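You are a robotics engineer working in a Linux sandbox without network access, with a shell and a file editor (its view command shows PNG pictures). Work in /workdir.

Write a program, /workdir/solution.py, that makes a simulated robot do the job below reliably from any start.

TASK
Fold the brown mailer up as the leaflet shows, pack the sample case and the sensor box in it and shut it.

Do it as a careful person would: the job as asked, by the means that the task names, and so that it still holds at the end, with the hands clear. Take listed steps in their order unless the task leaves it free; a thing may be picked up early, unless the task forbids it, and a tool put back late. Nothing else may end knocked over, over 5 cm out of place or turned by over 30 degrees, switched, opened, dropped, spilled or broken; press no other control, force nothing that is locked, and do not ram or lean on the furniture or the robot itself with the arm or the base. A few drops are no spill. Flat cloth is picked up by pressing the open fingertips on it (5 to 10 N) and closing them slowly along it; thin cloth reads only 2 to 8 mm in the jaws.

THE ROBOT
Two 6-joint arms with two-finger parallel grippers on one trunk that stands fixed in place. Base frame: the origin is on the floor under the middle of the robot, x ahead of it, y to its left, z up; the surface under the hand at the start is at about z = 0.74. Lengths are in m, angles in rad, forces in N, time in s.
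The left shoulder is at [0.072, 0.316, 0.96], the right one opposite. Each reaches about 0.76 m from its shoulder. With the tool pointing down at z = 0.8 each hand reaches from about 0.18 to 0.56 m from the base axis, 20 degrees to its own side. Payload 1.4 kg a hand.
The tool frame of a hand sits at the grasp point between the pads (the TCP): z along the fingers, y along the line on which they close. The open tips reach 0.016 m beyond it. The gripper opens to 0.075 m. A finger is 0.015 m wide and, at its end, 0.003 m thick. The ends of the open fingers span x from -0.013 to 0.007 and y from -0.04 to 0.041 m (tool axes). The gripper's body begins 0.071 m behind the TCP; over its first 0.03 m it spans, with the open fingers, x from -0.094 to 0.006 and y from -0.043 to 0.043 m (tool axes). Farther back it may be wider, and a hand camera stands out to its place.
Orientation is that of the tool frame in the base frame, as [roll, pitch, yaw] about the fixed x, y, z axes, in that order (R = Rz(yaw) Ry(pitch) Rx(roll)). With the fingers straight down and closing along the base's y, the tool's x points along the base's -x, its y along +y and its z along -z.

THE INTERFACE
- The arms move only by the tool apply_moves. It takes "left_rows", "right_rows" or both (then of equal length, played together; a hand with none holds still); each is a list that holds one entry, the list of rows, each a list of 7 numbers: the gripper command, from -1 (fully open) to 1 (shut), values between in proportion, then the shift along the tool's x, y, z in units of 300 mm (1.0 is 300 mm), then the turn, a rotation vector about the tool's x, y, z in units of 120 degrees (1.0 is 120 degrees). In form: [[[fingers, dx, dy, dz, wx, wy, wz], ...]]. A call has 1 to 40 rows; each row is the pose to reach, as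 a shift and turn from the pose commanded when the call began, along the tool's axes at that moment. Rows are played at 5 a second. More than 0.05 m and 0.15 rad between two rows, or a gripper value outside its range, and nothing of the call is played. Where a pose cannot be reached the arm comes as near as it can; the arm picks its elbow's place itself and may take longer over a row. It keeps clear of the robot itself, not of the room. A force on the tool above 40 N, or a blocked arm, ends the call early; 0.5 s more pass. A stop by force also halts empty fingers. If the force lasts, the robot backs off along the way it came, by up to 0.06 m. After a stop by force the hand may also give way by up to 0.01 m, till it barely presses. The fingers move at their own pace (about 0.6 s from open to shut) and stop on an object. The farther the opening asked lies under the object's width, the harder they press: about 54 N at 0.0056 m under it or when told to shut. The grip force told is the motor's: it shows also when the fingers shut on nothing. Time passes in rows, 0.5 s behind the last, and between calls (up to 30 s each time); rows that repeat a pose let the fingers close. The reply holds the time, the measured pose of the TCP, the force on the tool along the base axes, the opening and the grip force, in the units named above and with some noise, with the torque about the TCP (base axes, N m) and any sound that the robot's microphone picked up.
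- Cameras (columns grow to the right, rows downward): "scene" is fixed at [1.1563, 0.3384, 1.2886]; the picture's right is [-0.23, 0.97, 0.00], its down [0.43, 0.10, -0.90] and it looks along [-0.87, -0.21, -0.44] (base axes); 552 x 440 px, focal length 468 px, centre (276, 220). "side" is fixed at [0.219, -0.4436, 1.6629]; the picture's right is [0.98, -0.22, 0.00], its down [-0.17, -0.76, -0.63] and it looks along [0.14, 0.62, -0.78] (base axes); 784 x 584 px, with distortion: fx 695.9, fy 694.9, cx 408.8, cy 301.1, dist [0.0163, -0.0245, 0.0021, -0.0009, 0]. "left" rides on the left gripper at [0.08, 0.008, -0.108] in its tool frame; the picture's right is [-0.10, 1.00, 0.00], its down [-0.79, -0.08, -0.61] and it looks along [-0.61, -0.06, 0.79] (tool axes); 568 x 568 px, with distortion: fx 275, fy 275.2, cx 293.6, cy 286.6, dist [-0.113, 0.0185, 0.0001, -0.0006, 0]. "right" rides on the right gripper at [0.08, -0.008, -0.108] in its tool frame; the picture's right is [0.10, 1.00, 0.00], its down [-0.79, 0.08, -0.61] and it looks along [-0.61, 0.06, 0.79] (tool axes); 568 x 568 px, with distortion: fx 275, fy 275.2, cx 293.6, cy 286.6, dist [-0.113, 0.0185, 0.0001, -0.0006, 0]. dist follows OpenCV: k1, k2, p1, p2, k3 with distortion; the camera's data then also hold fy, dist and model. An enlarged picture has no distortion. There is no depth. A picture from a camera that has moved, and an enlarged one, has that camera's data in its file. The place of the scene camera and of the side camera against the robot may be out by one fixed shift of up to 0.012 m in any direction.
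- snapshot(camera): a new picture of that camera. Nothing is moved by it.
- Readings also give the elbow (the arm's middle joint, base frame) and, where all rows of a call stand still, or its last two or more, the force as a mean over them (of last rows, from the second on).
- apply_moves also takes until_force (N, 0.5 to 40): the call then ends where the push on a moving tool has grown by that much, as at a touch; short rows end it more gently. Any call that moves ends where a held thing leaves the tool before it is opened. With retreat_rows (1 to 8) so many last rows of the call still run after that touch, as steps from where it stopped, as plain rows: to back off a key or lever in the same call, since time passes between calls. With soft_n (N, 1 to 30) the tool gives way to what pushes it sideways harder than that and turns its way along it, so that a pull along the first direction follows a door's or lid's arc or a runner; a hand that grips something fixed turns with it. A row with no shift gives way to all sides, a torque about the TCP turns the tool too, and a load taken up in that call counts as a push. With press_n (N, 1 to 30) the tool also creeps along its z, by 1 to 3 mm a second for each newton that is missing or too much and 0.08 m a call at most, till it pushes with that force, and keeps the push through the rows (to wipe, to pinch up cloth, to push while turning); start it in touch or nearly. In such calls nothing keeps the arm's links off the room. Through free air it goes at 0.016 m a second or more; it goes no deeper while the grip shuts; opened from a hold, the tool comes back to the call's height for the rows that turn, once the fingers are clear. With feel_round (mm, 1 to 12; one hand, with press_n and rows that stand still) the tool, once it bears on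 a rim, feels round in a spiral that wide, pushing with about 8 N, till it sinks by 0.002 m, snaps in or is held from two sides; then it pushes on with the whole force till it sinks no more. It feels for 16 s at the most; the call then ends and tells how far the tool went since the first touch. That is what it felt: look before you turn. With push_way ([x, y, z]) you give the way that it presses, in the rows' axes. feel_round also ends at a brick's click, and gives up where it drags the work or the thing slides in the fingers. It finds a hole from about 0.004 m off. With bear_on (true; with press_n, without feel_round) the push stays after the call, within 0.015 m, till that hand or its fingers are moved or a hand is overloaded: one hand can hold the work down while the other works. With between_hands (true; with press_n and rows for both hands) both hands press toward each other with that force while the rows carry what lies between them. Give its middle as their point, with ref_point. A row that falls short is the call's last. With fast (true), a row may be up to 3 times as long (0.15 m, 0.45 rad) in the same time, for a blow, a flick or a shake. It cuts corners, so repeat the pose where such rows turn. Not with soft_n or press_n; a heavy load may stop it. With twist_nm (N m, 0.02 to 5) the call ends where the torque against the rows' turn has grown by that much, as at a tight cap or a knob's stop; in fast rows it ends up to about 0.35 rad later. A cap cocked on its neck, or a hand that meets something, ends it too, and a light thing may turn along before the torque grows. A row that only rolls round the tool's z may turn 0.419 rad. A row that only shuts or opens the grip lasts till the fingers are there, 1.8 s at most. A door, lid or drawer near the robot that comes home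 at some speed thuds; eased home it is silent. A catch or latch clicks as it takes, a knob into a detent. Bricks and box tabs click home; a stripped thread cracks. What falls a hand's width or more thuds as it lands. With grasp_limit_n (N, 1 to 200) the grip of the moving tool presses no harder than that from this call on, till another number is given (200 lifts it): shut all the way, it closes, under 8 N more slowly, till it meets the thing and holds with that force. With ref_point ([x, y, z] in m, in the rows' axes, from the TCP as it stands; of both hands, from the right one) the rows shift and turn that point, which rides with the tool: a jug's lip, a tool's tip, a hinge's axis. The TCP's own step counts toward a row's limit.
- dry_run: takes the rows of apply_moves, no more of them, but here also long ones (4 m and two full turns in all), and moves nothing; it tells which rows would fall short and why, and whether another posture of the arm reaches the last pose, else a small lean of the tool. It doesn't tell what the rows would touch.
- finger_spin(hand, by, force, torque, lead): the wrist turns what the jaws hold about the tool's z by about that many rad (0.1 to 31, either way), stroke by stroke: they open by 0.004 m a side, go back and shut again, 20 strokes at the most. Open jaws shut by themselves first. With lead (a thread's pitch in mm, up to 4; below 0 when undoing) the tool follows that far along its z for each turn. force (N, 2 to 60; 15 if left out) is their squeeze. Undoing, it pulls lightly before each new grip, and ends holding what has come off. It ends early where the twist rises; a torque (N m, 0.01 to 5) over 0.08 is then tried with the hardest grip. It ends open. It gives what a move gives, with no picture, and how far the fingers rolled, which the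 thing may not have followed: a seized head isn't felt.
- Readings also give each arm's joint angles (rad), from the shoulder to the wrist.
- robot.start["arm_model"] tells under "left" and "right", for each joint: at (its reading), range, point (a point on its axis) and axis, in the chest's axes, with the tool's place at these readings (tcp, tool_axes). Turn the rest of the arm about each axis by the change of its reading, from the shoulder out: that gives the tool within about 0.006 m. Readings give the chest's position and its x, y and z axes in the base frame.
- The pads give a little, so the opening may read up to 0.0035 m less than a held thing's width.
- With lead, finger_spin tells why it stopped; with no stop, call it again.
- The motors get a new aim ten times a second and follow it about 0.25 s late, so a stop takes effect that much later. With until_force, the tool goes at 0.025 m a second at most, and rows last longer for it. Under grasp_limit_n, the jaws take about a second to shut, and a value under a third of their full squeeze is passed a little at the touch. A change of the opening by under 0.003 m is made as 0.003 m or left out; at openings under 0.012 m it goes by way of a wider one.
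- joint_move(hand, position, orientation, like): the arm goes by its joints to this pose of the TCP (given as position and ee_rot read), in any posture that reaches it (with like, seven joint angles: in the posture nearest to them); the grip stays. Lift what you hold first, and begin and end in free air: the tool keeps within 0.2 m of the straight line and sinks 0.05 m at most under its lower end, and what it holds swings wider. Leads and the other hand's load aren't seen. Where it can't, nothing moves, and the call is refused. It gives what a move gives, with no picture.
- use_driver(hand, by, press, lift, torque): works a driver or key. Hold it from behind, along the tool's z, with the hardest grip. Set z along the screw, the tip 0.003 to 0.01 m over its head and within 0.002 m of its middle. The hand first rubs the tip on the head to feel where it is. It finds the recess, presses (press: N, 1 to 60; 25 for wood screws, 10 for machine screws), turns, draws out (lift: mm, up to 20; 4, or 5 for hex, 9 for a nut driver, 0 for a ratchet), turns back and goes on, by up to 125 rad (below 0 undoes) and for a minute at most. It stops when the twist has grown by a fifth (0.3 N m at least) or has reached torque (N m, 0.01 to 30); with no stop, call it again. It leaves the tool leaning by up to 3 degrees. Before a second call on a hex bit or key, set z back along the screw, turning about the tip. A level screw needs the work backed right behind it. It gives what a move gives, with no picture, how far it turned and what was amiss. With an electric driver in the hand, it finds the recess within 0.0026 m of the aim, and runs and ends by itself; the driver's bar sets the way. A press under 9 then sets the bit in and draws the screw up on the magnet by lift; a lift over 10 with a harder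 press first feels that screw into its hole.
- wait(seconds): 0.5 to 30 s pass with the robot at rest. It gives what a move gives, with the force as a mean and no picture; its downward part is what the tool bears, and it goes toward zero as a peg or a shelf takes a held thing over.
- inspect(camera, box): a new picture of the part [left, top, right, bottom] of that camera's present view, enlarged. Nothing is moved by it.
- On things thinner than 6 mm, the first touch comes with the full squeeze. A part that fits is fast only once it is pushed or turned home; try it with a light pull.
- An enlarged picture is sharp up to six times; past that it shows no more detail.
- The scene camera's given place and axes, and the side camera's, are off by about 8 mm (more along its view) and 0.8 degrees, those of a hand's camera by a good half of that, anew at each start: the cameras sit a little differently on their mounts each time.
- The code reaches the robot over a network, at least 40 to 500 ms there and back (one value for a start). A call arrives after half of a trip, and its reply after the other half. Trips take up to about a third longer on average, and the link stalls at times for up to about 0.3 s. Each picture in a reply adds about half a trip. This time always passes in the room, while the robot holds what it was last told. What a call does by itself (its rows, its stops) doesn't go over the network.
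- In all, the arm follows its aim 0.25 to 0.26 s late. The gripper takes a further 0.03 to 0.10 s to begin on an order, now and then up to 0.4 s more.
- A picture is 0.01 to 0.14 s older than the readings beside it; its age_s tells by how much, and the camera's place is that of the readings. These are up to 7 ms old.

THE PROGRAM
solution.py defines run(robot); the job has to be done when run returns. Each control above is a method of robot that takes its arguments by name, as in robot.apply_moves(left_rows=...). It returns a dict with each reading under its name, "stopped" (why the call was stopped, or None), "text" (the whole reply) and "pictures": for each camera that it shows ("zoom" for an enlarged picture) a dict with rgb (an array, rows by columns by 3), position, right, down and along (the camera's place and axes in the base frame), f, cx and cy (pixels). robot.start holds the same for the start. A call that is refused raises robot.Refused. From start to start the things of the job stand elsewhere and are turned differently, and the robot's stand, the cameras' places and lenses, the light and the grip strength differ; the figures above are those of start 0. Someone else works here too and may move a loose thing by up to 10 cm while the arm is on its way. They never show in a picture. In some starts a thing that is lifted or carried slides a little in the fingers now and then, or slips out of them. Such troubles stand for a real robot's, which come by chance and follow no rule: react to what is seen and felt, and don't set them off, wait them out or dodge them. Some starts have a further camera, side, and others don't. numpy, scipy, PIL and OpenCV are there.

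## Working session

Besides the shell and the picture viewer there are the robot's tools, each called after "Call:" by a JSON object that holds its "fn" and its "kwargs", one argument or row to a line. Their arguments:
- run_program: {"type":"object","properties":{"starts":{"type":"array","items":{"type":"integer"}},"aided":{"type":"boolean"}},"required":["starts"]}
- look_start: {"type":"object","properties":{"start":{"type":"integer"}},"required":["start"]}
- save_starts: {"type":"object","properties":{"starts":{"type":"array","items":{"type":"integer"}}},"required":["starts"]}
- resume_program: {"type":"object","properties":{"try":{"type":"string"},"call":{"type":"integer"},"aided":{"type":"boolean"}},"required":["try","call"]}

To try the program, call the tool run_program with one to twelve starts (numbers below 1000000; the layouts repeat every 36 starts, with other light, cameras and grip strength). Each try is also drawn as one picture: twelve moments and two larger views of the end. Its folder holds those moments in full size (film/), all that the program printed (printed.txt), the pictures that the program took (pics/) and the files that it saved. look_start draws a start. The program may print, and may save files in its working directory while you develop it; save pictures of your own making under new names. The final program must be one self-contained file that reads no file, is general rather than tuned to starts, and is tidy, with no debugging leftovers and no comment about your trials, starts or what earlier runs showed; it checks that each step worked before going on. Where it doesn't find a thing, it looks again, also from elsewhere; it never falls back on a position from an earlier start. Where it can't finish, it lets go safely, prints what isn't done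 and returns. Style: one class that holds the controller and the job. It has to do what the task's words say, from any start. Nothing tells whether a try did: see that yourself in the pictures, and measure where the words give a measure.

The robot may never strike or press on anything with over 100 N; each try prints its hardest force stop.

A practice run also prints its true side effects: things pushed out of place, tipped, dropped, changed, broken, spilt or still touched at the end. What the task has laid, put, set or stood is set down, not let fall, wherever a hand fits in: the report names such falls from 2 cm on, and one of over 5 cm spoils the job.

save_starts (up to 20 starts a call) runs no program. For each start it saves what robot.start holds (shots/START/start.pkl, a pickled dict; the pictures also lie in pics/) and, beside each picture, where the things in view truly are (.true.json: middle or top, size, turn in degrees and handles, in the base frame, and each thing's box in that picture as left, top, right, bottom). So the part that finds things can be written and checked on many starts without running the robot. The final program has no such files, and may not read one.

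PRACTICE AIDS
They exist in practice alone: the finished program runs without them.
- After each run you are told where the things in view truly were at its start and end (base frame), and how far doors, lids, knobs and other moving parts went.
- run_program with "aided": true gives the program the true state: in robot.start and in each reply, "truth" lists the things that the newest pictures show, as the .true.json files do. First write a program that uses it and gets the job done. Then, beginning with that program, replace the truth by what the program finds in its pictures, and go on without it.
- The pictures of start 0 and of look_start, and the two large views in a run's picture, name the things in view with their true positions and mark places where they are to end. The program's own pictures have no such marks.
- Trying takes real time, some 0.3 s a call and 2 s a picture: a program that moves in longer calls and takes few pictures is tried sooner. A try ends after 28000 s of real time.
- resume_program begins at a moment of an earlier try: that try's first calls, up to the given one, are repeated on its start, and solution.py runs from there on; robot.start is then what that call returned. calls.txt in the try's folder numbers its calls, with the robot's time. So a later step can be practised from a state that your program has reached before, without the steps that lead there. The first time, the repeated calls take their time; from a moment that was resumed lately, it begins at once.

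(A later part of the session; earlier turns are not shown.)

```bash
cd /workdir; cat src/f_pack.py src/g_shut.py src/z_end.py; cat dev/harness.py; cat dev/mk.sh; grep -n "def restore" -A25 dev/vis.py
```

```text
    # ------------------------------------------------------------ packing

    def place_tray(self, x):
        """If the folded mailer has been shifted, take it between the two hands and slide it back."""
        def beside(s, off):
            return self.at((s * (111 + off), -15, 22), lean(camera, s * tilt), 0)

        for _ in range(4):
            if self.lies_at(x, 4):
                return
            poses = self.toward(x, 8)
            for count, tilt, camera in itertools.product((8, 5, 3), (30, 15, 45), (-Y, Y)):
                ways = {s: [beside(s, 35), *self.along([beside(s, 0), beside(s, 35)], 2 * [poses[count - 1]])] for s in SIDES}
                if self.spare(ways) > 12:
                    break
            else:
                raise RuntimeError('the mailer is out of reach')
            self.approach({s: self.shifted(beside(s, 35), 30 * Z) for s in SIDES})
            self.move({s: [beside(s, 30)] for s in SIDES}, hold=0)
            self.move({s: [beside(s, 0)] for s in SIDES}, {s: -4 * s * X for s in SIDES}, step=5, late=True, hold=2)
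            before = self.box
            self.haul({s: [beside(s, 0)] * count for s in SIDES}, poses[:count], step=8)
            self.peek(RIGHT,'slid')
            self.move({s: [beside(s, 35)] for s in SIDES}, dict.fromkeys(SIDES, NO_PUSH))
            self.move({s: [self.by(s, back=50)] for s in SIDES}, hold=0)
            for item in ITEMS:
                T = np.linalg.inv(before) @ planar(*self.value(item))
                if (abs(T[:2, 3]) < (108, 66)).all():
                    self.believe(item, (*flat(self.box @ T), CARD), (5, 5, 4, 0.01))
            for s in SIDES:
                self.retire(s)
                self.sight(s)
        raise RuntimeError('the mailer does not come into place')

    def spans(self, item):
        """The least and the greatest x and y of an item in the mailer's frame."""
        corners = footprint(item, np.linalg.inv(self.box) @ planar(*self.value(item)))
        return corners.min(0), corners.max(0)

    def inside(self, item):
        low, high = self.spans(item)
        return (low > (-103, -68)).all() and (high < (103, 68)).all()

    def check_tray(self, s):
        """Look into the mailer from above, and find again any item that should be there and isn't seen."""
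        items = [item for item in ITEMS if self.inside(item)]
        self.travel(s, self.at((25 * s, -35, 105), lean(s * X, 5 * s, -18), OPEN))
        self.doubt('mailer', NUDGED / 2)
        for item in items:
            self.doubt(item, (3, 3, 3, 0))
        seen = self.sight(s)
        for item in items:
            if (seen[item] or 0) < 0.5:
                self.find_item(item)

    def lay(self, item, front, tilt, middle):
        """Lay an item in the mailer with its front edge first, the hand leaning clear of the lid."""
        s, hold = self.pick(item, upright=True)
        if hold[2, 2] > -0.999:
            return self.park(item, s, hold)
        turned = planar(0, ITEMS[item][1] / 2, 0 if s * hold[0, 0] > 0 else 180) @ hold
        x = np.clip(middle + (item == 'sensor box') * 6 * s - turned[0, 3], -14, 14)

        def tilted(z, ahead=0, aside=0):
            return self.box @ pose(about(X, tilt), (x + aside * s, front - ahead, CARD + z)) @ turned

        start = pose(p=30 * Z) @ self.aim(s)
        self.carry(s, item, start, step=10)
        self.carry(s, item, *self.swing(s, start, tilted(30, front + 45, 250)))
        self.carry(s, item, tilted(88, front + 45, 225), tilted(88, front + 30), tilted(60, 6), tilted(24))
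        self.settle(s, (1, 1, 0))
        self.carry(s, item, tilted(1), step=4, push=-Z)
        self.rep(s,'down')
        self.grip(s, ITEMS[item][1] + 6, hold=4, push=NO_PUSH, grasp_limit_n=200)
        self.believe(item, (*flat(self.box @ planar(x, front + ITEMS[item][1] / 2, 0)), CARD), (4, 4, 3, 0.01))
        self.go(s, self.by(s, (0, -8, 46)), self.by(s, (0, -25, 100)), step=10, hold=0)
        self.check_tray(s)

    def nudge(self, s, item, back):
        """Push an item in the mailer toward the front wall, till its far edge is at y = back."""
        (left, _), (right, now) = self.spans(item)

        def behind(y, z):
            return self.at((np.clip((left + right) / 2, -25, 25), y, z), lean(s * X, 0, -18), 0)

        self.go(s, behind(now - 10, 90), behind(now + 5, 50), behind(now + 13, 25), step=15)
        self.settle(s, (1, 1, 0))
        self.go(s, behind(now + 13, 11), behind(back + 7, 11), step=4, hold=2)
        self.rep(s,'nudged')
        self.believe(item, (*flat(self.box @ planar((left + right) / 2, back - ITEMS[item][1] / 2, 0)), CARD), (3, 5, 4, 0.01))
        self.go(s, behind(back + 12, 40), behind(back - 10, 100), hold=0)
        self.check_tray(s)

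    def draw_back(self, item):
        """Drag an item in the mailer away from the front wall, with the shut fingertips pressed on its top."""
        (left, front), (right, back) = self.spans(item)

        def above(y, z):
            return self.at(((left + right) / 2, (front + back) / 2 + y, CARD + ITEMS[item][2] + z), lean(-X, 0, -12), 0)

        self.retire(RIGHT)
        self.travel(LEFT, above(-20, 90))
        self.go(LEFT, above(0, 40), above(5, 14), step=15)
        self.settle(LEFT, (1, 1, 0))
        self.go(LEFT, above(5, 4), step=4, push=-3 * Z, hold=2)
        self.go(LEFT, above(20, 4), step=3, push=(0, 1.5, -3), hold=2)
        self.rep(LEFT,'drawn')
        self.believe(item, (*flat(self.box @ planar((left + right) / 2, (front + back) / 2 + 10, 0)), CARD), (3, 7, 4, 0.01))
        self.go(LEFT, above(15, 40), above(-10, 90), push=NO_PUSH, hold=0)
        self.doubt('mailer', NUDGED)
        self.check_tray(LEFT)

    def stow(self, item, front, tilt, middle=0, back=68):
        for _ in range(5):
            if not self.inside(item):
                self.lay(item, front, tilt, middle)
            elif self.spans(item)[1][1] > back + 6:
                self.nudge(LEFT, item, back)
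            else:
                self.note(item,*self.spans(item))
                return
        raise RuntimeError(f'the {item} does not come to lie in its place')

    def pack(self):
        """The sample case goes in front and the sensor box behind it, both clear of where the flaps will go."""
        self.place_tray(self.tray_x + 5)
        if not self.inside('sensor box') or not self.inside('sample case'):
            self.retire(RIGHT)
            self.stow('sample case', -25, 10, back=3)
            self.retire(LEFT)
            self.stow('sensor box', 15.5, 20, np.mean(self.spans('sample case'), 0)[0])
        for _ in range(3):
            self.note('case',*self.spans('sample case'))
            if self.spans('sample case')[0][1] < -57.5:
                self.draw_back('sample case')
        if not all(map(self.inside, ITEMS)):
            raise RuntimeError('the things are not both in the mailer')

    # ------------------------------------------------------------ the lid

    def crease_flap(self):
        """Pinch the flap and bend it forward."""
        def pinch(angle, gap=0, back=0):
            angles = {**TRAY, 'lid': self.value('lid'), 'flap': angle}
            return self.pinching('flap', angles, (45, 299), (-0.5, -0.87), (1, 0), gap, back)

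        for item in ITEMS:
            self.forget(item)
        start = self.value('flap')
        self.retire(LEFT)
        self.take(RIGHT, pinch, start, back=50)
        self.go(RIGHT, *[self.shifted(pinch(start + (84 - start) * k), 25 * k * Y) for k in np.arange(1, 9) / 8],
                push=-4 * Z, step=8)
        self.peek(RIGHT,'top')
        bent = self.lag(RIGHT)[2] < 15
        self.state[SCENE][:3] = flat(self.box @ pose(p=15 * Y))
        self.doubt('mailer', NUDGED * 2)
        self.release(RIGHT, pinch(46), 40, 50)
        self.expect({'flap': 44 * bent}, 5)
        self.doubt('lid', 4)
        self.sight(RIGHT, {}, {'flap': 20}, {'flap': 0})
        if self.value('flap') < 30:
            raise RuntimeError('the flap does not stay bent')

    def by_wing(self, s, angle, lid, gap=0, back=0):
        """The waypoint for a hand that pinches a wing from its tip, its camera toward the lid's hinge."""
        way = np.array([-s, -1]) * polar(37 + max(0, lid - 31))
        return self.pinching(('wing', s), {**TRAY, 'lid': lid, ('wing', s): angle}, (144 * s, 215.4), way, (0, -1), gap, back)

    def fold_wings(self):
        """Pinch both wings, fold them forward and lower the lid till they are between the side walls."""
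        def now(gap=0, back=0):
            return {s: self.by_wing(s, self.value(('wing', s)), self.value('lid'), gap, back) for s in SIDES}

        self.approach(now(50, 45))
        self.doubt('mailer', NUDGED / 2)
        for s in SIDES:
            self.sight(s)
        self.move({s: [waypoint] for s, waypoint in now(50).items()}, step=12, hold=0)
        self.move({s: [waypoint] for s, waypoint in now().items()}, hold=4)
        for s in SIDES:
            self.rep(s,'pinch')
            self.check_pinch(s)
        stops = {s: np.linspace((self.value(('wing', s)), self.value('lid')), (94, 0), 10)[1:] for s in SIDES}
        self.haul({s: [self.by_wing(s, *stop) for stop in stops[s]] for s in SIDES}, self.toward(410, 9), step=8)
        self.peek(RIGHT,'folded')
        self.move({s: [self.by_wing(s, 94, lid) for lid in range(7, 36, 7)] for s in SIDES},
                  dict.fromkeys(SIDES, -2 * Z), step=6)
        self.peek(RIGHT,'lowered')
        self.go(RIGHT, self.by_wing(RIGHT, 91, 35, 14), hold=4, push=NO_PUSH)
        self.go(RIGHT, self.by_wing(RIGHT, 89, 32, 14, 36))
        self.expect({'lid': 31, **dict.fromkeys(WINGS, 90)}, 4)
        self.doubt('flap', 4)

    def on_flap(self, lid, flap, radius, tilt, off=0, x=-10, gap=0):
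        """The waypoint with the right hand's nearer fingertip on the outside of the flap."""
        T, R = folded('flap', {**TRAY, 'lid': lid, 'flap': flap}), lean(X, 32, -tilt)
        return self.at(carried(T, (x, 261.3 + radius, -off)), R, gap, TIP + 4 * X - np.sign(R[1, 1]) * gap / 2 * Y)

    def on_lid(self, lid, radius, tilt, x, gap):
        """The waypoint with the right hand's farther fingertip on the outside of the lid."""
        T, R = folded('lid', {**TRAY, 'lid': lid}), lean(X, 32, -tilt)
        return self.at(carried(T, (x, 131.4 + radius, 0)), R, gap, TIP + 4 * X + np.sign(R[1, 1]) * (gap / 2 + 2) * Y)

    def lower_lid(self):
        """The right hand takes the lid over from the left and bends it down so far that it keeps the wings in."""
        def finger(lid, off=0):
            return self.on_flap(lid, self.value('flap') + 5, 15, 10, off)

        self.go(RIGHT, self.by(RIGHT, (50, 0, 70), 0))
        self.travel(RIGHT, self.shifted(finger(self.value('lid'), 35), 75 * X))
        self.sight(RIGHT)
        lid = self.value('lid')
        self.go(RIGHT, finger(lid, 25), finger(lid, 10), hold=0)
        self.go(RIGHT, finger(lid + 1), step=4, push=-4 * Z, hold=2)
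        self.peek(RIGHT,'on')
        self.go(LEFT, self.by_wing(LEFT, 92, lid, 16), hold=4, push=NO_PUSH)
        self.go(LEFT, self.by_wing(LEFT, 90, lid - 3, 16, 36), hold=0)
        self.go(LEFT, self.by(LEFT, (-70, 0, 15)))
        self.go(RIGHT, *map(finger, np.linspace(lid, 62, 6)[1:]), step=6, push=-2 * Z)
        self.peek(RIGHT,'down')
        self.go(RIGHT, self.by(RIGHT, 50 * Z), self.by(RIGHT, (75, 0, 60)), push=NO_PUSH)
        self.expect({'lid': 36, 'flap': 43}, 4)
        self.doubt('mailer', NUDGED)
        self.sight(RIGHT)

    def back_up(self):
        """Stand the left hand's fingers on the table against the back wall, so that the box cannot slide away."""
        R = lean(TOWARD_ROBOT, -40)
        self.travel(LEFT, self.at((-140, 105, 60), R, 0), self.at((-48, 92, 15), R, 0), step=25)
        self.go(LEFT, self.at((-48, 82, 6), R, 0), self.at((-48, 73, 5), R, 0), step=4)
        self.settle(LEFT, (0, 1, 0))
        self.press(LEFT, -14 * Z)
        self.rep(LEFT,'backed')
        self.doubt('mailer', NUDGED)

    def tuck(self):
        """Straddle the flap's crease; one finger bends the flap in behind the front wall, the other lowers the lid."""
        def finger(lid, flap, radius=42, off=0):
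            tilt = np.degrees(np.arcsin((radius * polar(flap)[1] + 3) / 54)) + lid - 90
            return self.on_flap(lid, flap, radius, max(8, tilt), off, -58, 52)

        self.back_up()
        self.sight(RIGHT)
        lid, flap = self.value('lid'), self.value('flap')
        self.travel(RIGHT, finger(lid, flap, off=25))
        self.go(RIGHT, finger(lid, flap, off=3), step=8)
        self.go(RIGHT, finger(lid + 4, 70), finger(lid + 6, 95), push=(0, 2.5, -1), step=4, hold=0)
        self.go(RIGHT, finger(lid + 10, 118), finger(52, 124), push=(0, 3.5, -2), step=4, hold=2)
        self.settle(RIGHT, (0, 1, 1))
        self.peek(RIGHT,'bent')
        if np.linalg.norm(self.lag(RIGHT)[1:]) > 12:
            raise RuntimeError('the flap does not bend in')
        self.go(RIGHT, finger(60, 124), finger(67, 121), finger(73, 118, 38), push=(0, 2.5, -5), step=4, hold=2)
        self.settle(RIGHT, (0, 1, 1))
        self.peek(RIGHT,'in')
        self.go(RIGHT, self.on_lid(74, 78, 10, -58, 64), self.on_lid(78, 80, 0, -58, OPEN), push=-4 * Z, step=5)
        self.go(RIGHT, self.on_lid(90, 80, 0, -58, OPEN), push=-12 * Z, step=4, hold=3)
        self.peek(RIGHT,'pressed')
        self.lid_down = self.lag(RIGHT)[2] < 1
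        self.ease_off(RIGHT)
        self.ease_off(LEFT, 5)
        self.go(LEFT, self.by(LEFT, (-20, 20, 10)), self.by(LEFT, (-90, 30, 60)))
        self.expect({'lid': 90, 'flap': 90}, 3)

    def press_lid(self):
        """Press home a lid whose flap is in."""
        lid = self.value('lid')
        self.travel(RIGHT, self.shifted(self.on_lid(lid, 105, 0, 0, 0), 30 * Z))
        self.go(RIGHT, *[self.on_lid(angle, 105, 0, 0, 0) for angle in (lid, 90)], push=-16 * Z, late=True, step=5, hold=4)
        self.peek(RIGHT,'pressed')
        self.lid_down = self.lag(RIGHT)[2] < 2
        self.ease_off(RIGHT)
        self.expect({'lid': 90, 'flap': 90}, 3)

    def shut(self):
        """Fold the wings and the flap, tuck them in, and see that the lid stays down."""
        if self.value('lid') < 65 or self.value('flap') < 80:
            self.place_tray(self.tray_x + 15 if min(map(self.value, WINGS)) < 75 else 405)
            if self.value('flap') < 30:
                self.crease_flap()
            if min(map(self.value, WINGS)) < 75:
                self.fold_wings()
                self.lower_lid()
            self.tuck()
        else:
            self.press_lid()
        for s in SIDES:
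            self.retire(s)
        self.doubt('mailer', NUDGED)
        for s in SIDES:
            self.sight(s, {}, {'lid': 80, 'flap': 92}, {'lid': 70, 'flap': 35}, {'lid': 50, 'flap': 55})
        if not self.lid_down or self.value('lid') < 86 or self.value('flap') < 80:
            raise RuntimeError('the lid is not shut')

    # ------------------------------------------------------------ the job

    def work(self):
        steps = [('find the things', self.survey, 1), ('clear the things out of the way', self.clear_away, 4),
                 ('crease the blank', self.crease_blank, 6), ('fold the mailer up', self.fold_tray, 4),
                 ('pack the things', self.pack, 5), ('shut the lid', self.shut, 4)]
        try:
            while steps:
                self.attempt(*steps[0])
                del steps[0]
            print('The mailer is folded, packed and shut.')
        except (RuntimeError, self.robot.Refused) as mishap:
            print(f'Stopped: {mishap}. Still to do:', ', '.join(what for what, *_ in steps) + '.')
            self.let_go()

def run(robot):
    Packer(robot).work()

# ================= development harness (not part of the final program)
import pickle,os,time,traceback,json
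np.set_printoptions(precision=1,suppress=True,linewidth=200)
def hinge_name(n):
    n=n.replace('brown mailer ',''); s=1 if n.startswith('right') else -1
    for k,v in (('tuck flap','flap'),('wing',('wing',s)),('lid','lid'),('front ear',('front ear',s)),('back ear',('back ear',s)),('outer',('outer',s)),('top',('ridge',s)),('inner',('inner',s)),('front wall','front'),('back wall','back')):
        if k in n: return v
def short(n): return n[:5] if isinstance(n,str) else 'rl'[n[1]<0]+''.join(w[0] for w in n[0].split())
def truth_scene(things,scene=None):
    sc=np.full(SCENE_SIZE,np.nan) if scene is None else scene.copy()
    for t in things:
        c=np.array(t.get('centre',[0,0,0]))*1e3
        if t['name']=='brown mailer': sc[:3]=c[0],c[1],t['yaw']
        elif t['name'] in ITEMS: sc[SLOT[t['name']]]=c[0],c[1],t['yaw'],t['foot_top_z'][0]*1e3-TABLE
        elif 'now' in t: sc[SLOT[hinge_name(t['name'])]]=t['now']
    return sc
class Spy:
    def __init__(s,robot,dev): s.robot=robot; s.dev=dev; s.start=robot.start; s.Refused=robot.Refused
    def __getattr__(s,name):
        def call(**k):
            d=s.dev; d.n+=1; r=getattr(s.robot,name)(**k)
            for l in r['text'].split('\n'):
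                if l.startswith(('stopped','heard','left hand','right hand')): d.note('   >',l[:200])
            d.truth=r.get('truth',[])
            return r
        return call
class Dev(Packer):
    def __init__(s,robot):
        s.log=open('log.txt','a'); s.n=0; s.told={}; s.bias=None; s.tell=True
        s.robot=Spy(robot,s)
        if not FROM: Packer.__init__(s,s.robot)
    def note(s,*a): print(s.n,*[round(float(x),2) if isinstance(x,(float,np.floating)) else x for x in a],file=s.log,flush=True)
    def save(s,name):
        d={k:v for k,v in s.__dict__.items() if k not in('robot','log','views','skip')}; d['reply']={k:v for k,v in s.reply.items() if k!='pictures'}
        pickle.dump(d,open(f'{name}.pkl','wb')); s.note('CHECKPOINT',name,'t',s.reply['clock'],'real %.0f'%(time.time()-T0),'cpu %.0f'%time.process_time())
    def shoot(s,h):
        p=Packer.shoot(s,h); p['dev']=d=dict(h=h,n=s.n,reply=dict({k:v for k,v in s.reply.items() if k!='pictures'},truth=s.truth),pic={k:v for k,v in p.items() if k not in('light','tint','card','clear','rgb','white','red','blue','green','hand','stance')},jpg=cv2.imencode('.png',p['rgb'])[1],**{k:pickle.loads(pickle.dumps(getattr(s,k))) for k in('state','cov','sent','push','grey','joints','gap','heading','mount')})
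        os.makedirs('looks',exist_ok=True); pickle.dump(d,open(f'looks/{s.n:04d}.pkl','wb')); return p
    def look(s,h,*g,picture=None,**k):
        picture=picture or s.shoot(h); c0=s.camera(picture); b0=s.box; d=picture['dev']; d.update(state=s.state.copy(),cov=s.cov.copy(),guesses=g,kw=k); s.shot=d['reply']
        seen=Packer.look(s,h,*g,picture=picture,**k); d.update(after=s.state.copy()); pickle.dump(d,open(f'looks/{d["n"]:04d}.pkl','wb'))
        tr=truth_scene(s.shot.get('truth',[])); sc=s.scene; txt=[]
        tip=lambda c,b:carried(np.linalg.inv(b)@c@np.linalg.inv(s.mount[h]),TIP)
        txt.append(f'd{tip(s.camera(picture),s.box)-tip(c0,b0)} box{sc[:3]}')
        if np.isfinite(tr[0]):
            e=sc[:3]-tr[:3]; e[2]=wrapped(e[2]); txt.append(f'e{e}')
        for n in HINGES:
            i=SLOT[n]; bad=abs(sc[i]-tr[i])>3
            if bad or abs(sc[i]-s.told.get(n,0))>2.5: txt.append(f'{short(n)}={sc[i]:.0f}'+(f'!{tr[i]:.0f}' if bad else '')+(f'({seen[n]:.1f})' if seen[n] is not None else '(-)')); s.told[n]=sc[i]
        for n in ITEMS:
            i=SLOT[n]
            if sc[i][0]>0 and seen[n] is not None and (np.linalg.norm(sc[i]-s.told.get(n,0))>1.5):
                e=(sc[i]-tr[i])[:3]; e[2]=wrapped(e[2],180); txt.append(f'{short(n)}{sc[i][:3]}({seen[n]:.1f})'+(f'e{e}' if np.isfinite(e[0]) else '')); s.told[n]=sc[i].copy()
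        s.note('look',NAME[h][0],'%.2f'%seen['mailer'],*txt); return seen
    def play(s,rows,options):
        n=len(rows[min(rows)]); worst={}
        for k in range(n):
            A={h:balls(h,inverse(h,rows[h][k][0] if h in rows else s.sent[h]),rows[h][k][1] if h in rows else s.gap[h]) for h in SIDES}
            worst['arms']=min(worst.get('arms',99),from_arm(A[1],A[-1])+4)
            for h in rows: worst['body']=min(worst.get('body',99),from_body(h,A[h])); worst['limit']=min(worst.get('limit',99),1000*leeway(inverse(h,rows[h][k][0]))+1)
        bad={k:round(v) for k,v in worst.items() if v<10}
        if bad: s.note('TIGHT',[NAME[h] for h in rows],bad)
        try: Packer.play(s,rows,options)
        except RuntimeError:
            for h in rows: s.note('STOP of',n,NAME[h][0],'last',np.degrees(inverse(h,rows[h][-1][0])),'read',np.degrees(s.read_joints(h)),'off',between(s.read_pose(h),rows[h][-1][0])[:3])
            raise
    def route(s,h,goal,gap):
        r=Packer.route(s,h,goal,gap)
        if r[1]>5: s.note('ROUTE lacks',NAME[h],r[1])
        return r
    def find_fingertips(s,h,p):
        k=Packer.find_fingertips(s,h,p); s.note('tips',k,s.state[FLAWS[h]][28:31]); return k
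    def peek(s,h,tag=''):
        s.robot.snapshot(camera=NAME[h]); s.rep(h,tag)
    def rep(s,h,tag=''):
        e=s.box[:3,:3].T@(carried(s.tool(h),TIP)-carried(s.aim(h),TIP)); tr=truth_scene(s.truth)
        s.note(tag,NAME[h][0],'err',e,'gap %.1f'%s.read_gap(h),*([f'box{tr[:3]}'] if np.abs(tr[:3]-s.told.get('box',0)).max()>1.5 and not s.told.update(box=tr[:3]) else []),*[f'{short(n)}:{tr[SLOT[n]]:.0f}' for n in HINGES if abs(tr[SLOT[n]]-s.told.get(n,0))>3])
def _wrap(name):
    def f(s,*a,**k):
        if name in s.skip: return
        s.note('==',name,*a); r=getattr(Packer,name)(s,*a,**k); s.save(f'{name}{s.n}'); return r
    setattr(Dev,name,f)
for _n in 'survey clear_away crease_blank stand_walls latch fold_tray pack crease_flap fold_wings lower_lid tuck'.split(): _wrap(_n)
def _let_go(s):
    import sys
    e=sys.exc_info()[1]
    if e is not None: s.note('MISHAP',e,[f.name for f in traceback.extract_tb(e.__traceback__)][1:]); s.save(f'mishap{s.n}')
    Packer.let_go(s)
Dev.let_go=_let_go; Dev.skip=()
def _rest(s,k): s.skip='survey clear_away crease_blank fold_tray pack'.split()[:k]; s.work()
Dev.go_on=_rest
T0=time.time()
def run(robot):
    cv2.setNumThreads(1)
    b=Dev(robot)
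    if FROM: b.trim={s:np.zeros(3) for s in SIDES}; b.locked=set(); b.lid_down=False; b.__dict__.update(pickle.load(open('/workdir/runs/'+FROM+'.pkl','rb')))
    try:
        for st in STAGES:
            b.note('==',st); eval('b.'+st); b.save(''.join(c for c in st if c.isalnum() or c in '-_'))
    except Exception:
        b.note(traceback.format_exc()[-900:]); print(traceback.format_exc()[-300:])
# usage: sh dev/mk.sh "run/checkpoint" "stage()" ...
F=$1; shift
(echo "import os; os.environ['OMP_NUM_THREADS']=os.environ['OPENBLAS_NUM_THREADS']='1'"; cat src/[a-y]_*.py src/z_end.py dev/harness.py dev/exp.py) > solution.py
python3 - "$F" "$@" >> solution.py <<'Q'
import sys; print('FROM=%r; STAGES=%r'%(sys.argv[1],sys.argv[2:]))
Q
python3 -m py_compile solution.py
[ -n "$F" ] && python3 -c "import pickle;print('resume at call',pickle.load(open('/workdir/runs/$F.pkl','rb'))['n'])"
true
28:def restore(path):
29-    """a Packer as it was at a stored look"""
30-    d=pickle.load(open(path,'rb')); b=Packer.__new__(Packer)
31-    for k in('state','cov','sent','push','grey','joints','gap','heading','mount'): setattr(b,k,d[k])
32-    b.trim={s:np.zeros(3) for s in SIDES}; b.reply=d['reply']; h=d['h']; rgb=cv2.imdecode(d['jpg'],1)
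33-    class R:
34-        def snapshot(camera): return {'pictures':{camera:dict(d['pic'],rgb=rgb)}}
35-    b.robot=R; b.d=d; return b,h,b.shoot(h)
```

```bash
cd /workdir; cat src/b_see.py; cat dev/ed.py tmp/ck.py tmp/recal.py
```

```text
# ---------------------------------------------------------------- seeing

def project(picture, points):
    """Pixels of points given in the camera's frame; what lies behind or far aside falls outside the picture."""
    xy = points[..., :2] / np.maximum(points[..., 2:], 1e-3)
    x, y = xy[..., 0], xy[..., 1]
    k1, k2, p1, p2, _ = picture.get('dist', [0] * 5)
    r2 = np.minimum(x * x + y * y, 4)
    scale = 1 + r2 * (k1 + r2 * k2) + 2 * (p1 * y + p2 * x)
    return np.stack([picture['f'] * (x * scale + p2 * r2) + picture['cx'],
                     picture.get('fy', picture['f']) * (y * scale + p1 * r2) + picture['cy']], -1)


def mounted(picture):
    """The camera's pose as the motors read it."""
    return pose(frame(picture['along'], picture['right']), 1000 * np.array(picture['position']) - TABLE * Z)


def pixels(picture, camera, points):
    return project(picture, (points - camera[:3, 3]) @ camera[:3, :3])


def sample(image, uv, border=0):
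    uv = np.clip(uv, -99, 9999).astype('f4').reshape(len(uv), -1, 2), uv.shape[:-1]
    values = cv2.remap(image, uv[0], None, cv2.INTER_LINEAR, borderValue=border)
    return values.reshape(uv[1] + image.shape[2:])


def develop(picture, camera, arms, grey):
    """Add to a picture what is read from it: colours, where it shows card, and where no arm hides the view."""
    picture['light'] = cv2.GaussianBlur(picture['rgb'].astype('f4'), (0, 0), 0.7) + 40
    smooth = cv2.GaussianBlur(picture['light'], (0, 0), 1.0)
    picture['tint'] = tint = np.log(smooth[..., [0, 1]] / smooth[..., [1, 2]]) - grey
    glare = (smooth[..., 0] > 285) & (smooth[..., 2] < 270)
    tint[glare, 0] = np.maximum(tint[glare, 0], 0.03)
    picture['card'] = np.clip((tint.sum(2) - 0.1) / 0.08, 0, 1) * (tint.min(2) > 0.02).astype('f4')
    rows, columns = (size // 3 for size in tint.shape[:2])
    lens = np.array([[picture['f'], 0, picture['cx']], [0, picture['fy'], picture['cy']], [0, 0, 1]])
    uv = (grid(range(rows), range(columns))[:, None, ::-1] + 0.5) * tint.shape[0] / rows - 0.5
    xy = cv2.undistortPoints(uv, lens, np.array(picture['dist'], float))[:, 0]
    sights, radii = (arms[:, :3] - camera[:3, 3]) @ camera[:3, :3], arms[:, 3] * 1.1 + 3.5
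    tangents = (sights ** 2).sum(1) - radii ** 2
    hidden = unit(np.c_[xy, np.ones(len(xy))]) @ sights[tangents > 0].T > np.sqrt(tangents[tangents > 0])
    picture['clear'] = cv2.resize(1 - hidden.any(1).reshape(rows, columns).astype('f4'), tint.shape[1::-1])


def cast(poses, eye, points):
    """For rays from the eye through points: the share of the way to the first face hit, and that face's normal."""
    normals = PLANES[..., :3] @ poses[:, :3, :3].transpose(0, 2, 1)
    height = ((eye - poses[:, None, :3, 3]) * normals).sum(2) + PLANES[..., 3]
    rate = (normals.astype('f4') @ (points - eye).T.astype('f4')) + np.float32(1e-9)
    share = -height.astype('f4')[..., None] / rate
    enter = np.where(rate < 0, share, 0)
    first = enter.max(1)
    first[(first >= np.where(rate > 0, share, np.inf).min(1)) | (first <= 0)] = 99
    body, ray = first.argmin(0), np.arange(len(points))
    return first[body, ray], normals[body, enter[body, :, ray].argmax(1)], body


def edge_points(edges, poses, shift=0):
    T = poses[edges[:, 0].astype(int)]
    return np.einsum('nij,nj->ni', T[:, :3, :3], edges[:, 1:4] + shift) + T[:, :3, 3]


def visible(picture, camera, scene):
    """The edge points that should show: their rows, pixels, normals, weights, and on which side no card lies."""
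    poses, eye = placed(scene), camera[:3, 3]
    points = edge_points(EDGES, poses)
    keep = sample(picture['clear'], pixels(picture, camera, points)) > 0.99
    edges, points = EDGES[keep], points[keep]
    keep = (1 - cast(poses, eye, points)[0]) * np.linalg.norm(points - eye, axis=1) < 1.0
    edges, points = edges[keep], points[keep]
    uv = pixels(picture, camera, points)
    way, across = edge_points(edges, poses, edges[:, 4:7]) - points, edge_points(edges, poses, edges[:, 7:] * Z) - points
    along = pixels(picture, camera, points + way) - uv
    normal = unit(along + 1e-9) @ [[0, 1], [-1, 0]]
    aside = unit(np.cross(points - eye, way))
    aside *= 4 / ((pixels(picture, camera, points + aside) - uv) * normal).sum(1)[:, None]
    (near, face, body), (far, other, second) = cast(poses, eye, points - aside), cast(poses, eye, points + aside)
    rise = ((near[:, None] * (points - aside - eye) - far[:, None] * (points + aside - eye)) * face).sum(1)
    differ = ((face * other).sum(1) < 0.93) | (abs(rise) > 5) | (np.maximum(near, far) == 99)
    band = abs(((pixels(picture, camera, points + across) - uv) * normal).sum(1))
    keep = differ & (np.minimum(near, far) < 99) & ((((points - eye) * across).sum(1) > 0) | (band > 4))
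    bare = ((far == 99) | (second >= len(PANELS))) * 1 - ((near == 99) | (body >= len(PANELS)))
    weight = np.minimum(np.linalg.norm(along, axis=1) / 1.5, 1.5)
    return edges[keep], uv[keep], normal[keep], weight[keep], bare[keep]


def steps_across(picture, edges, uv, normal, bare, reach):
    """Strength and exact offset of the brightness steps along each edge point's normal."""
    offsets = np.arange(-reach - 5, reach + 6)
    line = uv[:, None] + offsets[:, None] * normal[:, None]
    along = (normal @ [[0, 2], [-2, 0]])[:, None]
    light = sum(sample(picture['light'], line + k * along, (40,) * 3) for k in (-1, 0, 1))
    card, clear = sample(picture['card'], line), sample(picture['clear'], line)
    step = np.linalg.norm((light[:, 2:] - light[:, :-2]) / (light[:, 2:] + light[:, :-2]), axis=2)
    before, here, after = step[:, 3:-5], step[:, 4:-4], step[:, 5:-3]
    strength = np.maximum(here - 0.02, 0) / (here + 0.04) * ((here >= before) & (here > after))
    strength *= np.minimum(clear[:, 2:-8], clear[:, 8:-2]) > 0.99
    low, high, bare = card[:, :-10], card[:, 10:], bare[:, None]
    inside, outside = np.where(bare > 0, low, high), np.where(bare > 0, high, low)
    fits = np.where(bare, np.maximum(inside, card[:, 5:-5]) * (1 - 0.6 * outside), 0.8 * np.maximum(low, high))
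    strength *= np.where(edges[:, :1] < len(PANELS), fits, 1)
    exact = offsets[5:-5] + np.clip((before - after) / (2 * (before + after - 2 * here) - 1e-9), -0.5, 0.5)
    return strength.astype('f4'), exact.astype('f4')


def align(slope, weight, strength, exact, starts, blurs, spent):
    """Pull many starts onto the steps found, coarse to fine; slope is pixels per unit of spread."""
    reach, rows, size = strength.shape[1] // 2, np.arange(len(slope)), slope.shape[1]
    squares = (slope[:, :, None] * slope[:, None]).reshape(len(slope), -1).astype('f4')

    def blurred(table, blur):
        return cv2.GaussianBlur(table, (0, 1), blur, borderType=cv2.BORDER_CONSTANT) * blur * 2.507

    def cells(z):
        return rows, np.clip(np.rint(z @ slope.T).astype(int) + reach, 0, 2 * reach)

    z = starts
    for blur in blurs:
        mass = blurred(strength, blur) + 1e-6
        goal, trust = blurred(strength * exact, blur) / mass, weight[:, None] * mass / (mass + 0.3) / (1 + blur ** 2)
        for _ in range(2):
            at = cells(z)
            information = (trust[at].astype('f4') @ squares).reshape(-1, size, size) + np.eye(size)
            z = np.linalg.solve(information, ((trust[at] * goal[at]) @ slope - spent)[..., None])[..., 0]
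    return z, np.minimum(mass[cells(z)], 0.8), information


def fit(picture, camera, scene, doubt):
    """Fit the scene's edges to a picture.

    The unknowns are a step of the camera and a change of the scene, with covariance `doubt`.
    Gives a score, the change, its covariance, and for each body how much of it showed and how well.
    """
    root, rng = np.linalg.cholesky(doubt), np.random.default_rng(0)
    z = np.zeros(len(doubt))
    for tries, blurs in ((96, (6, 3, 1.5)), (32, (3, 1.5)), (1, (1.5, 1.1))):
        change = root @ z
        edges, uv, normal, weight, bare = visible(picture, stepped(camera, change[:6]), scene + change[6:])
        if len(edges) < 20:
            return -1e3, 0 * z, doubt, np.zeros(len(BODIES)), np.zeros(len(BODIES))
        points, slope = edge_points(edges, placed(scene + change[6:])), []
        for k, nudge in enumerate(np.diag(np.sqrt(np.diag(doubt)) * 1e-2)):
            moved = edge_points(edges, placed(scene + (change + nudge)[6:])) if k >= 6 else points
            shifted = pixels(picture, stepped(camera, (change + nudge)[:6]), moved)
            slope.append(((shifted - uv) * normal).sum(1) / nudge[k])
        slope = np.transpose(slope) @ root
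        reach = int(np.clip(3 * np.percentile(np.linalg.norm(slope, axis=1), 95), 10, 70)) if tries > 1 else 8
        strength, exact = steps_across(picture, edges, uv, normal, bare, reach)
        starts = rng.normal(size=(tries, len(z))) * np.linspace(0, 1.5, tries)[:, None]
        if tries < 96:
            starts *= rng.random(starts.shape) < 0.15
        step, match, information = align(slope, weight, strength, exact, starts, blurs, z)
        score = (match - 0.25) @ weight - 0.5 * ((z + step) ** 2).sum(1)
        best = score.argmax()
        z = z + step[best]
    body = edges[:, 0].astype(int)
    weight = weight * np.where((bare == 0) & (body < len(PANELS)), 0.3, 1)
    shown = np.bincount(body, weight, len(BODIES))
    quality = np.bincount(body, weight * (match[0] > 0.25), len(BODIES)) / np.maximum(shown, 1e-6)
    return score[0], root @ z, root @ np.linalg.solve(information[0], root.T), shown, quality


def colours(picture, camera):
    """Add maps (0 to 1) of the colours that the items have, bright ones judged against the table."""
    red_green, green_blue = picture['tint'].transpose(2, 0, 1)
    light, card = picture['light'].mean(2), picture['card']
    spots = pixels(picture, camera, grid(range(300, 660, 15), range(-380, 460, 15), [0]))
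    bare = sample(light, spots)[(sample(picture['clear'], spots) > 0.99) & (sample(card, spots) < 0.1)]
    bright = np.clip((light / (np.median(bare) if len(bare) > 20 else 120) - 1.3) / 0.15, 0, 1)
    maps = {'white': bright * (1 - card) * (red_green + green_blue > -0.15),
            'blue': (-red_green - green_blue - 0.15) / 0.1, 'red': (red_green - np.maximum(green_blue, 0) - 0.15) / 0.1,
            'green': (np.minimum(-red_green, 2 * green_blue + 0.03) - 0.03) / 0.05}
    picture.update({name: np.clip(image, 0, 1).astype('f4') for name, image in maps.items()})


def shade(views, colour, points):
    """How much of a colour the views show at the points, and how many views show each."""
    found = seen = 0
    for picture, camera in views:
        uv = pixels(picture, camera, points)
        clear = sample(picture['clear'], uv)
        found, seen = found + clear * sample(picture[colour], uv), seen + clear
    return found, seen


TABLE_CELLS = grid(range(100, 900, 8), range(-720, 720, 8), [0]).reshape(100, 180, 3)


def table_cell(points):
    return (points[..., 1::-1] - TABLE_CELLS[0, 0, 1::-1]) / 8


def table_map(views, blank_pose):
    """For each cell, how far it lies inside the free table top; the blank and small things do not count."""
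    (white, seen), (card, _) = (shade(views, colour, TABLE_CELLS) for colour in ('white', 'card'))
    covered = np.zeros(seen.shape, 'u1')
    cv2.fillConvexPoly(covered, cv2.convexHull(np.rint(table_cell(carried(blank_pose, OUTLINE))).astype('i4')), 1)
    card = card * (1 - cv2.dilate(covered, np.ones((9, 9), 'u1')))
    beyond = cv2.morphologyEx((white + card > 0.4 * seen - 0.01).astype('u1'), cv2.MORPH_CLOSE, np.ones((3, 3), 'u1'))
    _, labels, stats, _ = cv2.connectedComponentsWithStats(beyond)
    beyond &= stats[labels, cv2.CC_STAT_AREA] > 220
    return 8 * cv2.distanceTransform(1 - beyond, cv2.DIST_L2, 5)


def marks(thing, scene):
    """Points of a thing with the colour they should show (weight above 0) or should not."""
    if thing == 'sample case':
        rim = np.vstack([grid((-54, 0, 54), (-22, 22), [15]), grid((-54, 0, 54), (-14, 14), [15])])
        return [(rim, 'blue', 0.6), (grid((15, 30, 45), (-12, 12), [19]), 'red', 0.4)]
    if thing == 'sensor box':
        ring = np.vstack([grid((-40, 0, 40), (-48, 48), [0]), grid((-76, 76), (-20, 20), [0])])
        return [(grid(range(-44, 45, 22), (-19, -8, 3), [20]), 'white', 0.7),
                (grid(range(-44, 45, 22), (13, 19), [20]), 'green', 0.5), (ring, 'white', -0.7)]
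    if thing == 'blank':
        points = grid(range(-270, 271, 36), range(-160, 360, 36), [CARD / 2])
        off = np.array([from_things(np.r_[point, 0][None], placed(0 * scene))[:len(PANELS)].min() for point in points])
        return [(points[off <= 0], 'card', 1), (points[(off > 15) & (off < 60)], 'card', -1)]
    angles = {name: scene[SLOT[name]] for name in HINGES}
    points = []
    for name, (_, _, _, outline) in PANELS.items():
        corners = cv2.convexHull(np.array(outline, 'f4'))[:, 0]
        corners = corners - 7 * unit(corners - corners.mean(0))
        points.extend(carried(folded(name, angles), np.c_[corners, np.full(len(corners), CARD / 2)]))
    return [(np.array(points), 'card', 1)]


def hunt(views, marked, middle, spread, table=None):
    """The x, y and yaw within `spread` of `middle` at which the marks fit the views best, and how well."""
    def score(places):
        cos, sin = polar(places[:, 2:])
        total = 0 if table is None else np.minimum(sample(table, table_cell(places[:, :2])) / 20 - 1, 0)
        for points, colour, weight in marked:
            x, y, z = points.T
            world = np.stack([places[:, :1] + cos * x - sin * y, places[:, 1:2] + sin * x + cos * y, z + 0 * cos], -1)
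            found, seen = shade(views, colour, world.astype('f4'))
            total = total + weight * ((found + 0.03) / (seen + 0.1)).mean(1)
        return total

    rng = np.random.default_rng(0)
    places = middle + rng.uniform(-1, 1, (8000, 3)) * spread
    for size in (16, 9, 5, 2.5):
        best = places[np.argsort(-score(places))[:int(6 * size)]]
        places = np.vstack([best, np.repeat(best, 25, 0) + rng.normal(size=(25 * len(best), 3)) * [size, size, size / 2]])
    scores = score(places)
    return places[scores.argmax()], scores.max()


def apex(picture, uv):
    """Pixel of the fingertip that is expected near uv, if it stands out against card."""
    left, top = np.rint(uv).astype(int) - 32
    window = cv2.resize(picture['rgb'][top:top + 76, left:left + 64, 0], None, fx=4, fy=4, interpolation=cv2.INTER_CUBIC)
    dark, light = np.percentile(window, [3, 75])
    count, labels = cv2.connectedComponents((window < (dark + light) / 2).astype('u1'))
    if light - dark < 70 or not labels[-1].any():
        return None
    finger = labels == np.bincount(labels[-1])[1:].argmax() + 1
    first = np.argmax(finger.sum(1) > 6)
    widths = finger[first:first + 48].sum(1) / 4
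    if first == 0 or len(widths) < 48 or not (5 < widths[16] < 12 and 12 < widths[47] < 22):
        return None
    return np.array([left + (np.nonzero(finger[first:first + 8])[1].mean() + 0.5) / 4 - 0.5, top + first / 4 - 0.5])


def sub(p,*pairs):
    t=open(p).read()
    for a,b in zip(pairs[::2],pairs[1::2]):
        assert t.count(a)==1,(p,a,t.count(a)); t=t.replace(a,b)
    open(p,'w').write(t)
def cut(p,a,b,new):
    t=open(p).read(); i=t.index(a); j=t.index(b,i) if b else len(t); open(p,'w').write(t[:i]+new+t[j:])
A,B,C,D,E,W,F,G=('/workdir/src/'+n+'.py' for n in('a_base','b_see','c_ctl','d_job','e_fold','e_walls','f_pack','g_shut'))
import sys
exec(''.join(open(f'/workdir/src/{n}.py').read() for n in('a_base','b_see','c_ctl','d_job','e_fold','e_walls','f_pack','g_shut'))); exec(open('/workdir/dev/vis.py').read())
class Q(Packer):
    tell=True
    def note(s,*a): print(*a)
def ck(p):
    b=Q.__new__(Q); b.locked=set(); b.__dict__.update(pickle.load(open(f'/workdir/runs/{p.replace(":","_start")}.pkl','rb'))); return b
exec(open('tmp/ck.py').read()); import glob,sys
np.set_printoptions(precision=1,suppress=True,linewidth=200)
def tipof(b,p): return carried(np.linalg.inv(b.box)@b.camera(p)@np.linalg.inv(b.mount[p['hand']]),TIP)
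for run in sys.argv[1:]:
    fs=sorted(glob.glob(f'runs/{run.replace(":","_start")}/looks/*.pkl'))
    L=[(int(f[-8:-4]),f) for f in fs]
    sv=glob.glob(f'runs/{run.replace(":","_start")}/survey*.pkl')[0]; n0=int(re.search(r'survey(\d+)',sv)[1])
    first=[restore(f)[2] for n,f in L if n<=n0]
    later=[(n,restore(f)) for n,f in L if n0<n<=n0+int(os.environ.get('N',26)) and 'after' in pickle.load(open(f,'rb'))][:6]
    for passes in (0,1):
        b=ck(run+f'/survey{n0}'); b.tell=False
        for k in range(passes):
            b.cov[:68]=b.cov[:,:68]=0; b.cov[range(68),range(68)]=np.r_[FLAW_SPREAD,FLAW_SPREAD]**2
            b.believe('mailer',b.value('mailer'),(30,30,5))
            for it in ITEMS: b.forget(it)
            for p in first: b.look(p['hand'],picture=p)
        out=[]
        for it in ITEMS: b.forget(it)
        for n,(c,h,p) in later:
            st,cv=b.state.copy(),b.cov.copy(); t0=tipof(b,p); seen=b.look(h,picture=p)['mailer']
            out.append(f"{n}{NAME[h][0]}:{seen:.1f}{tipof(b,p)-t0}")
        print(run,passes,b.value('mailer'),*out)
```

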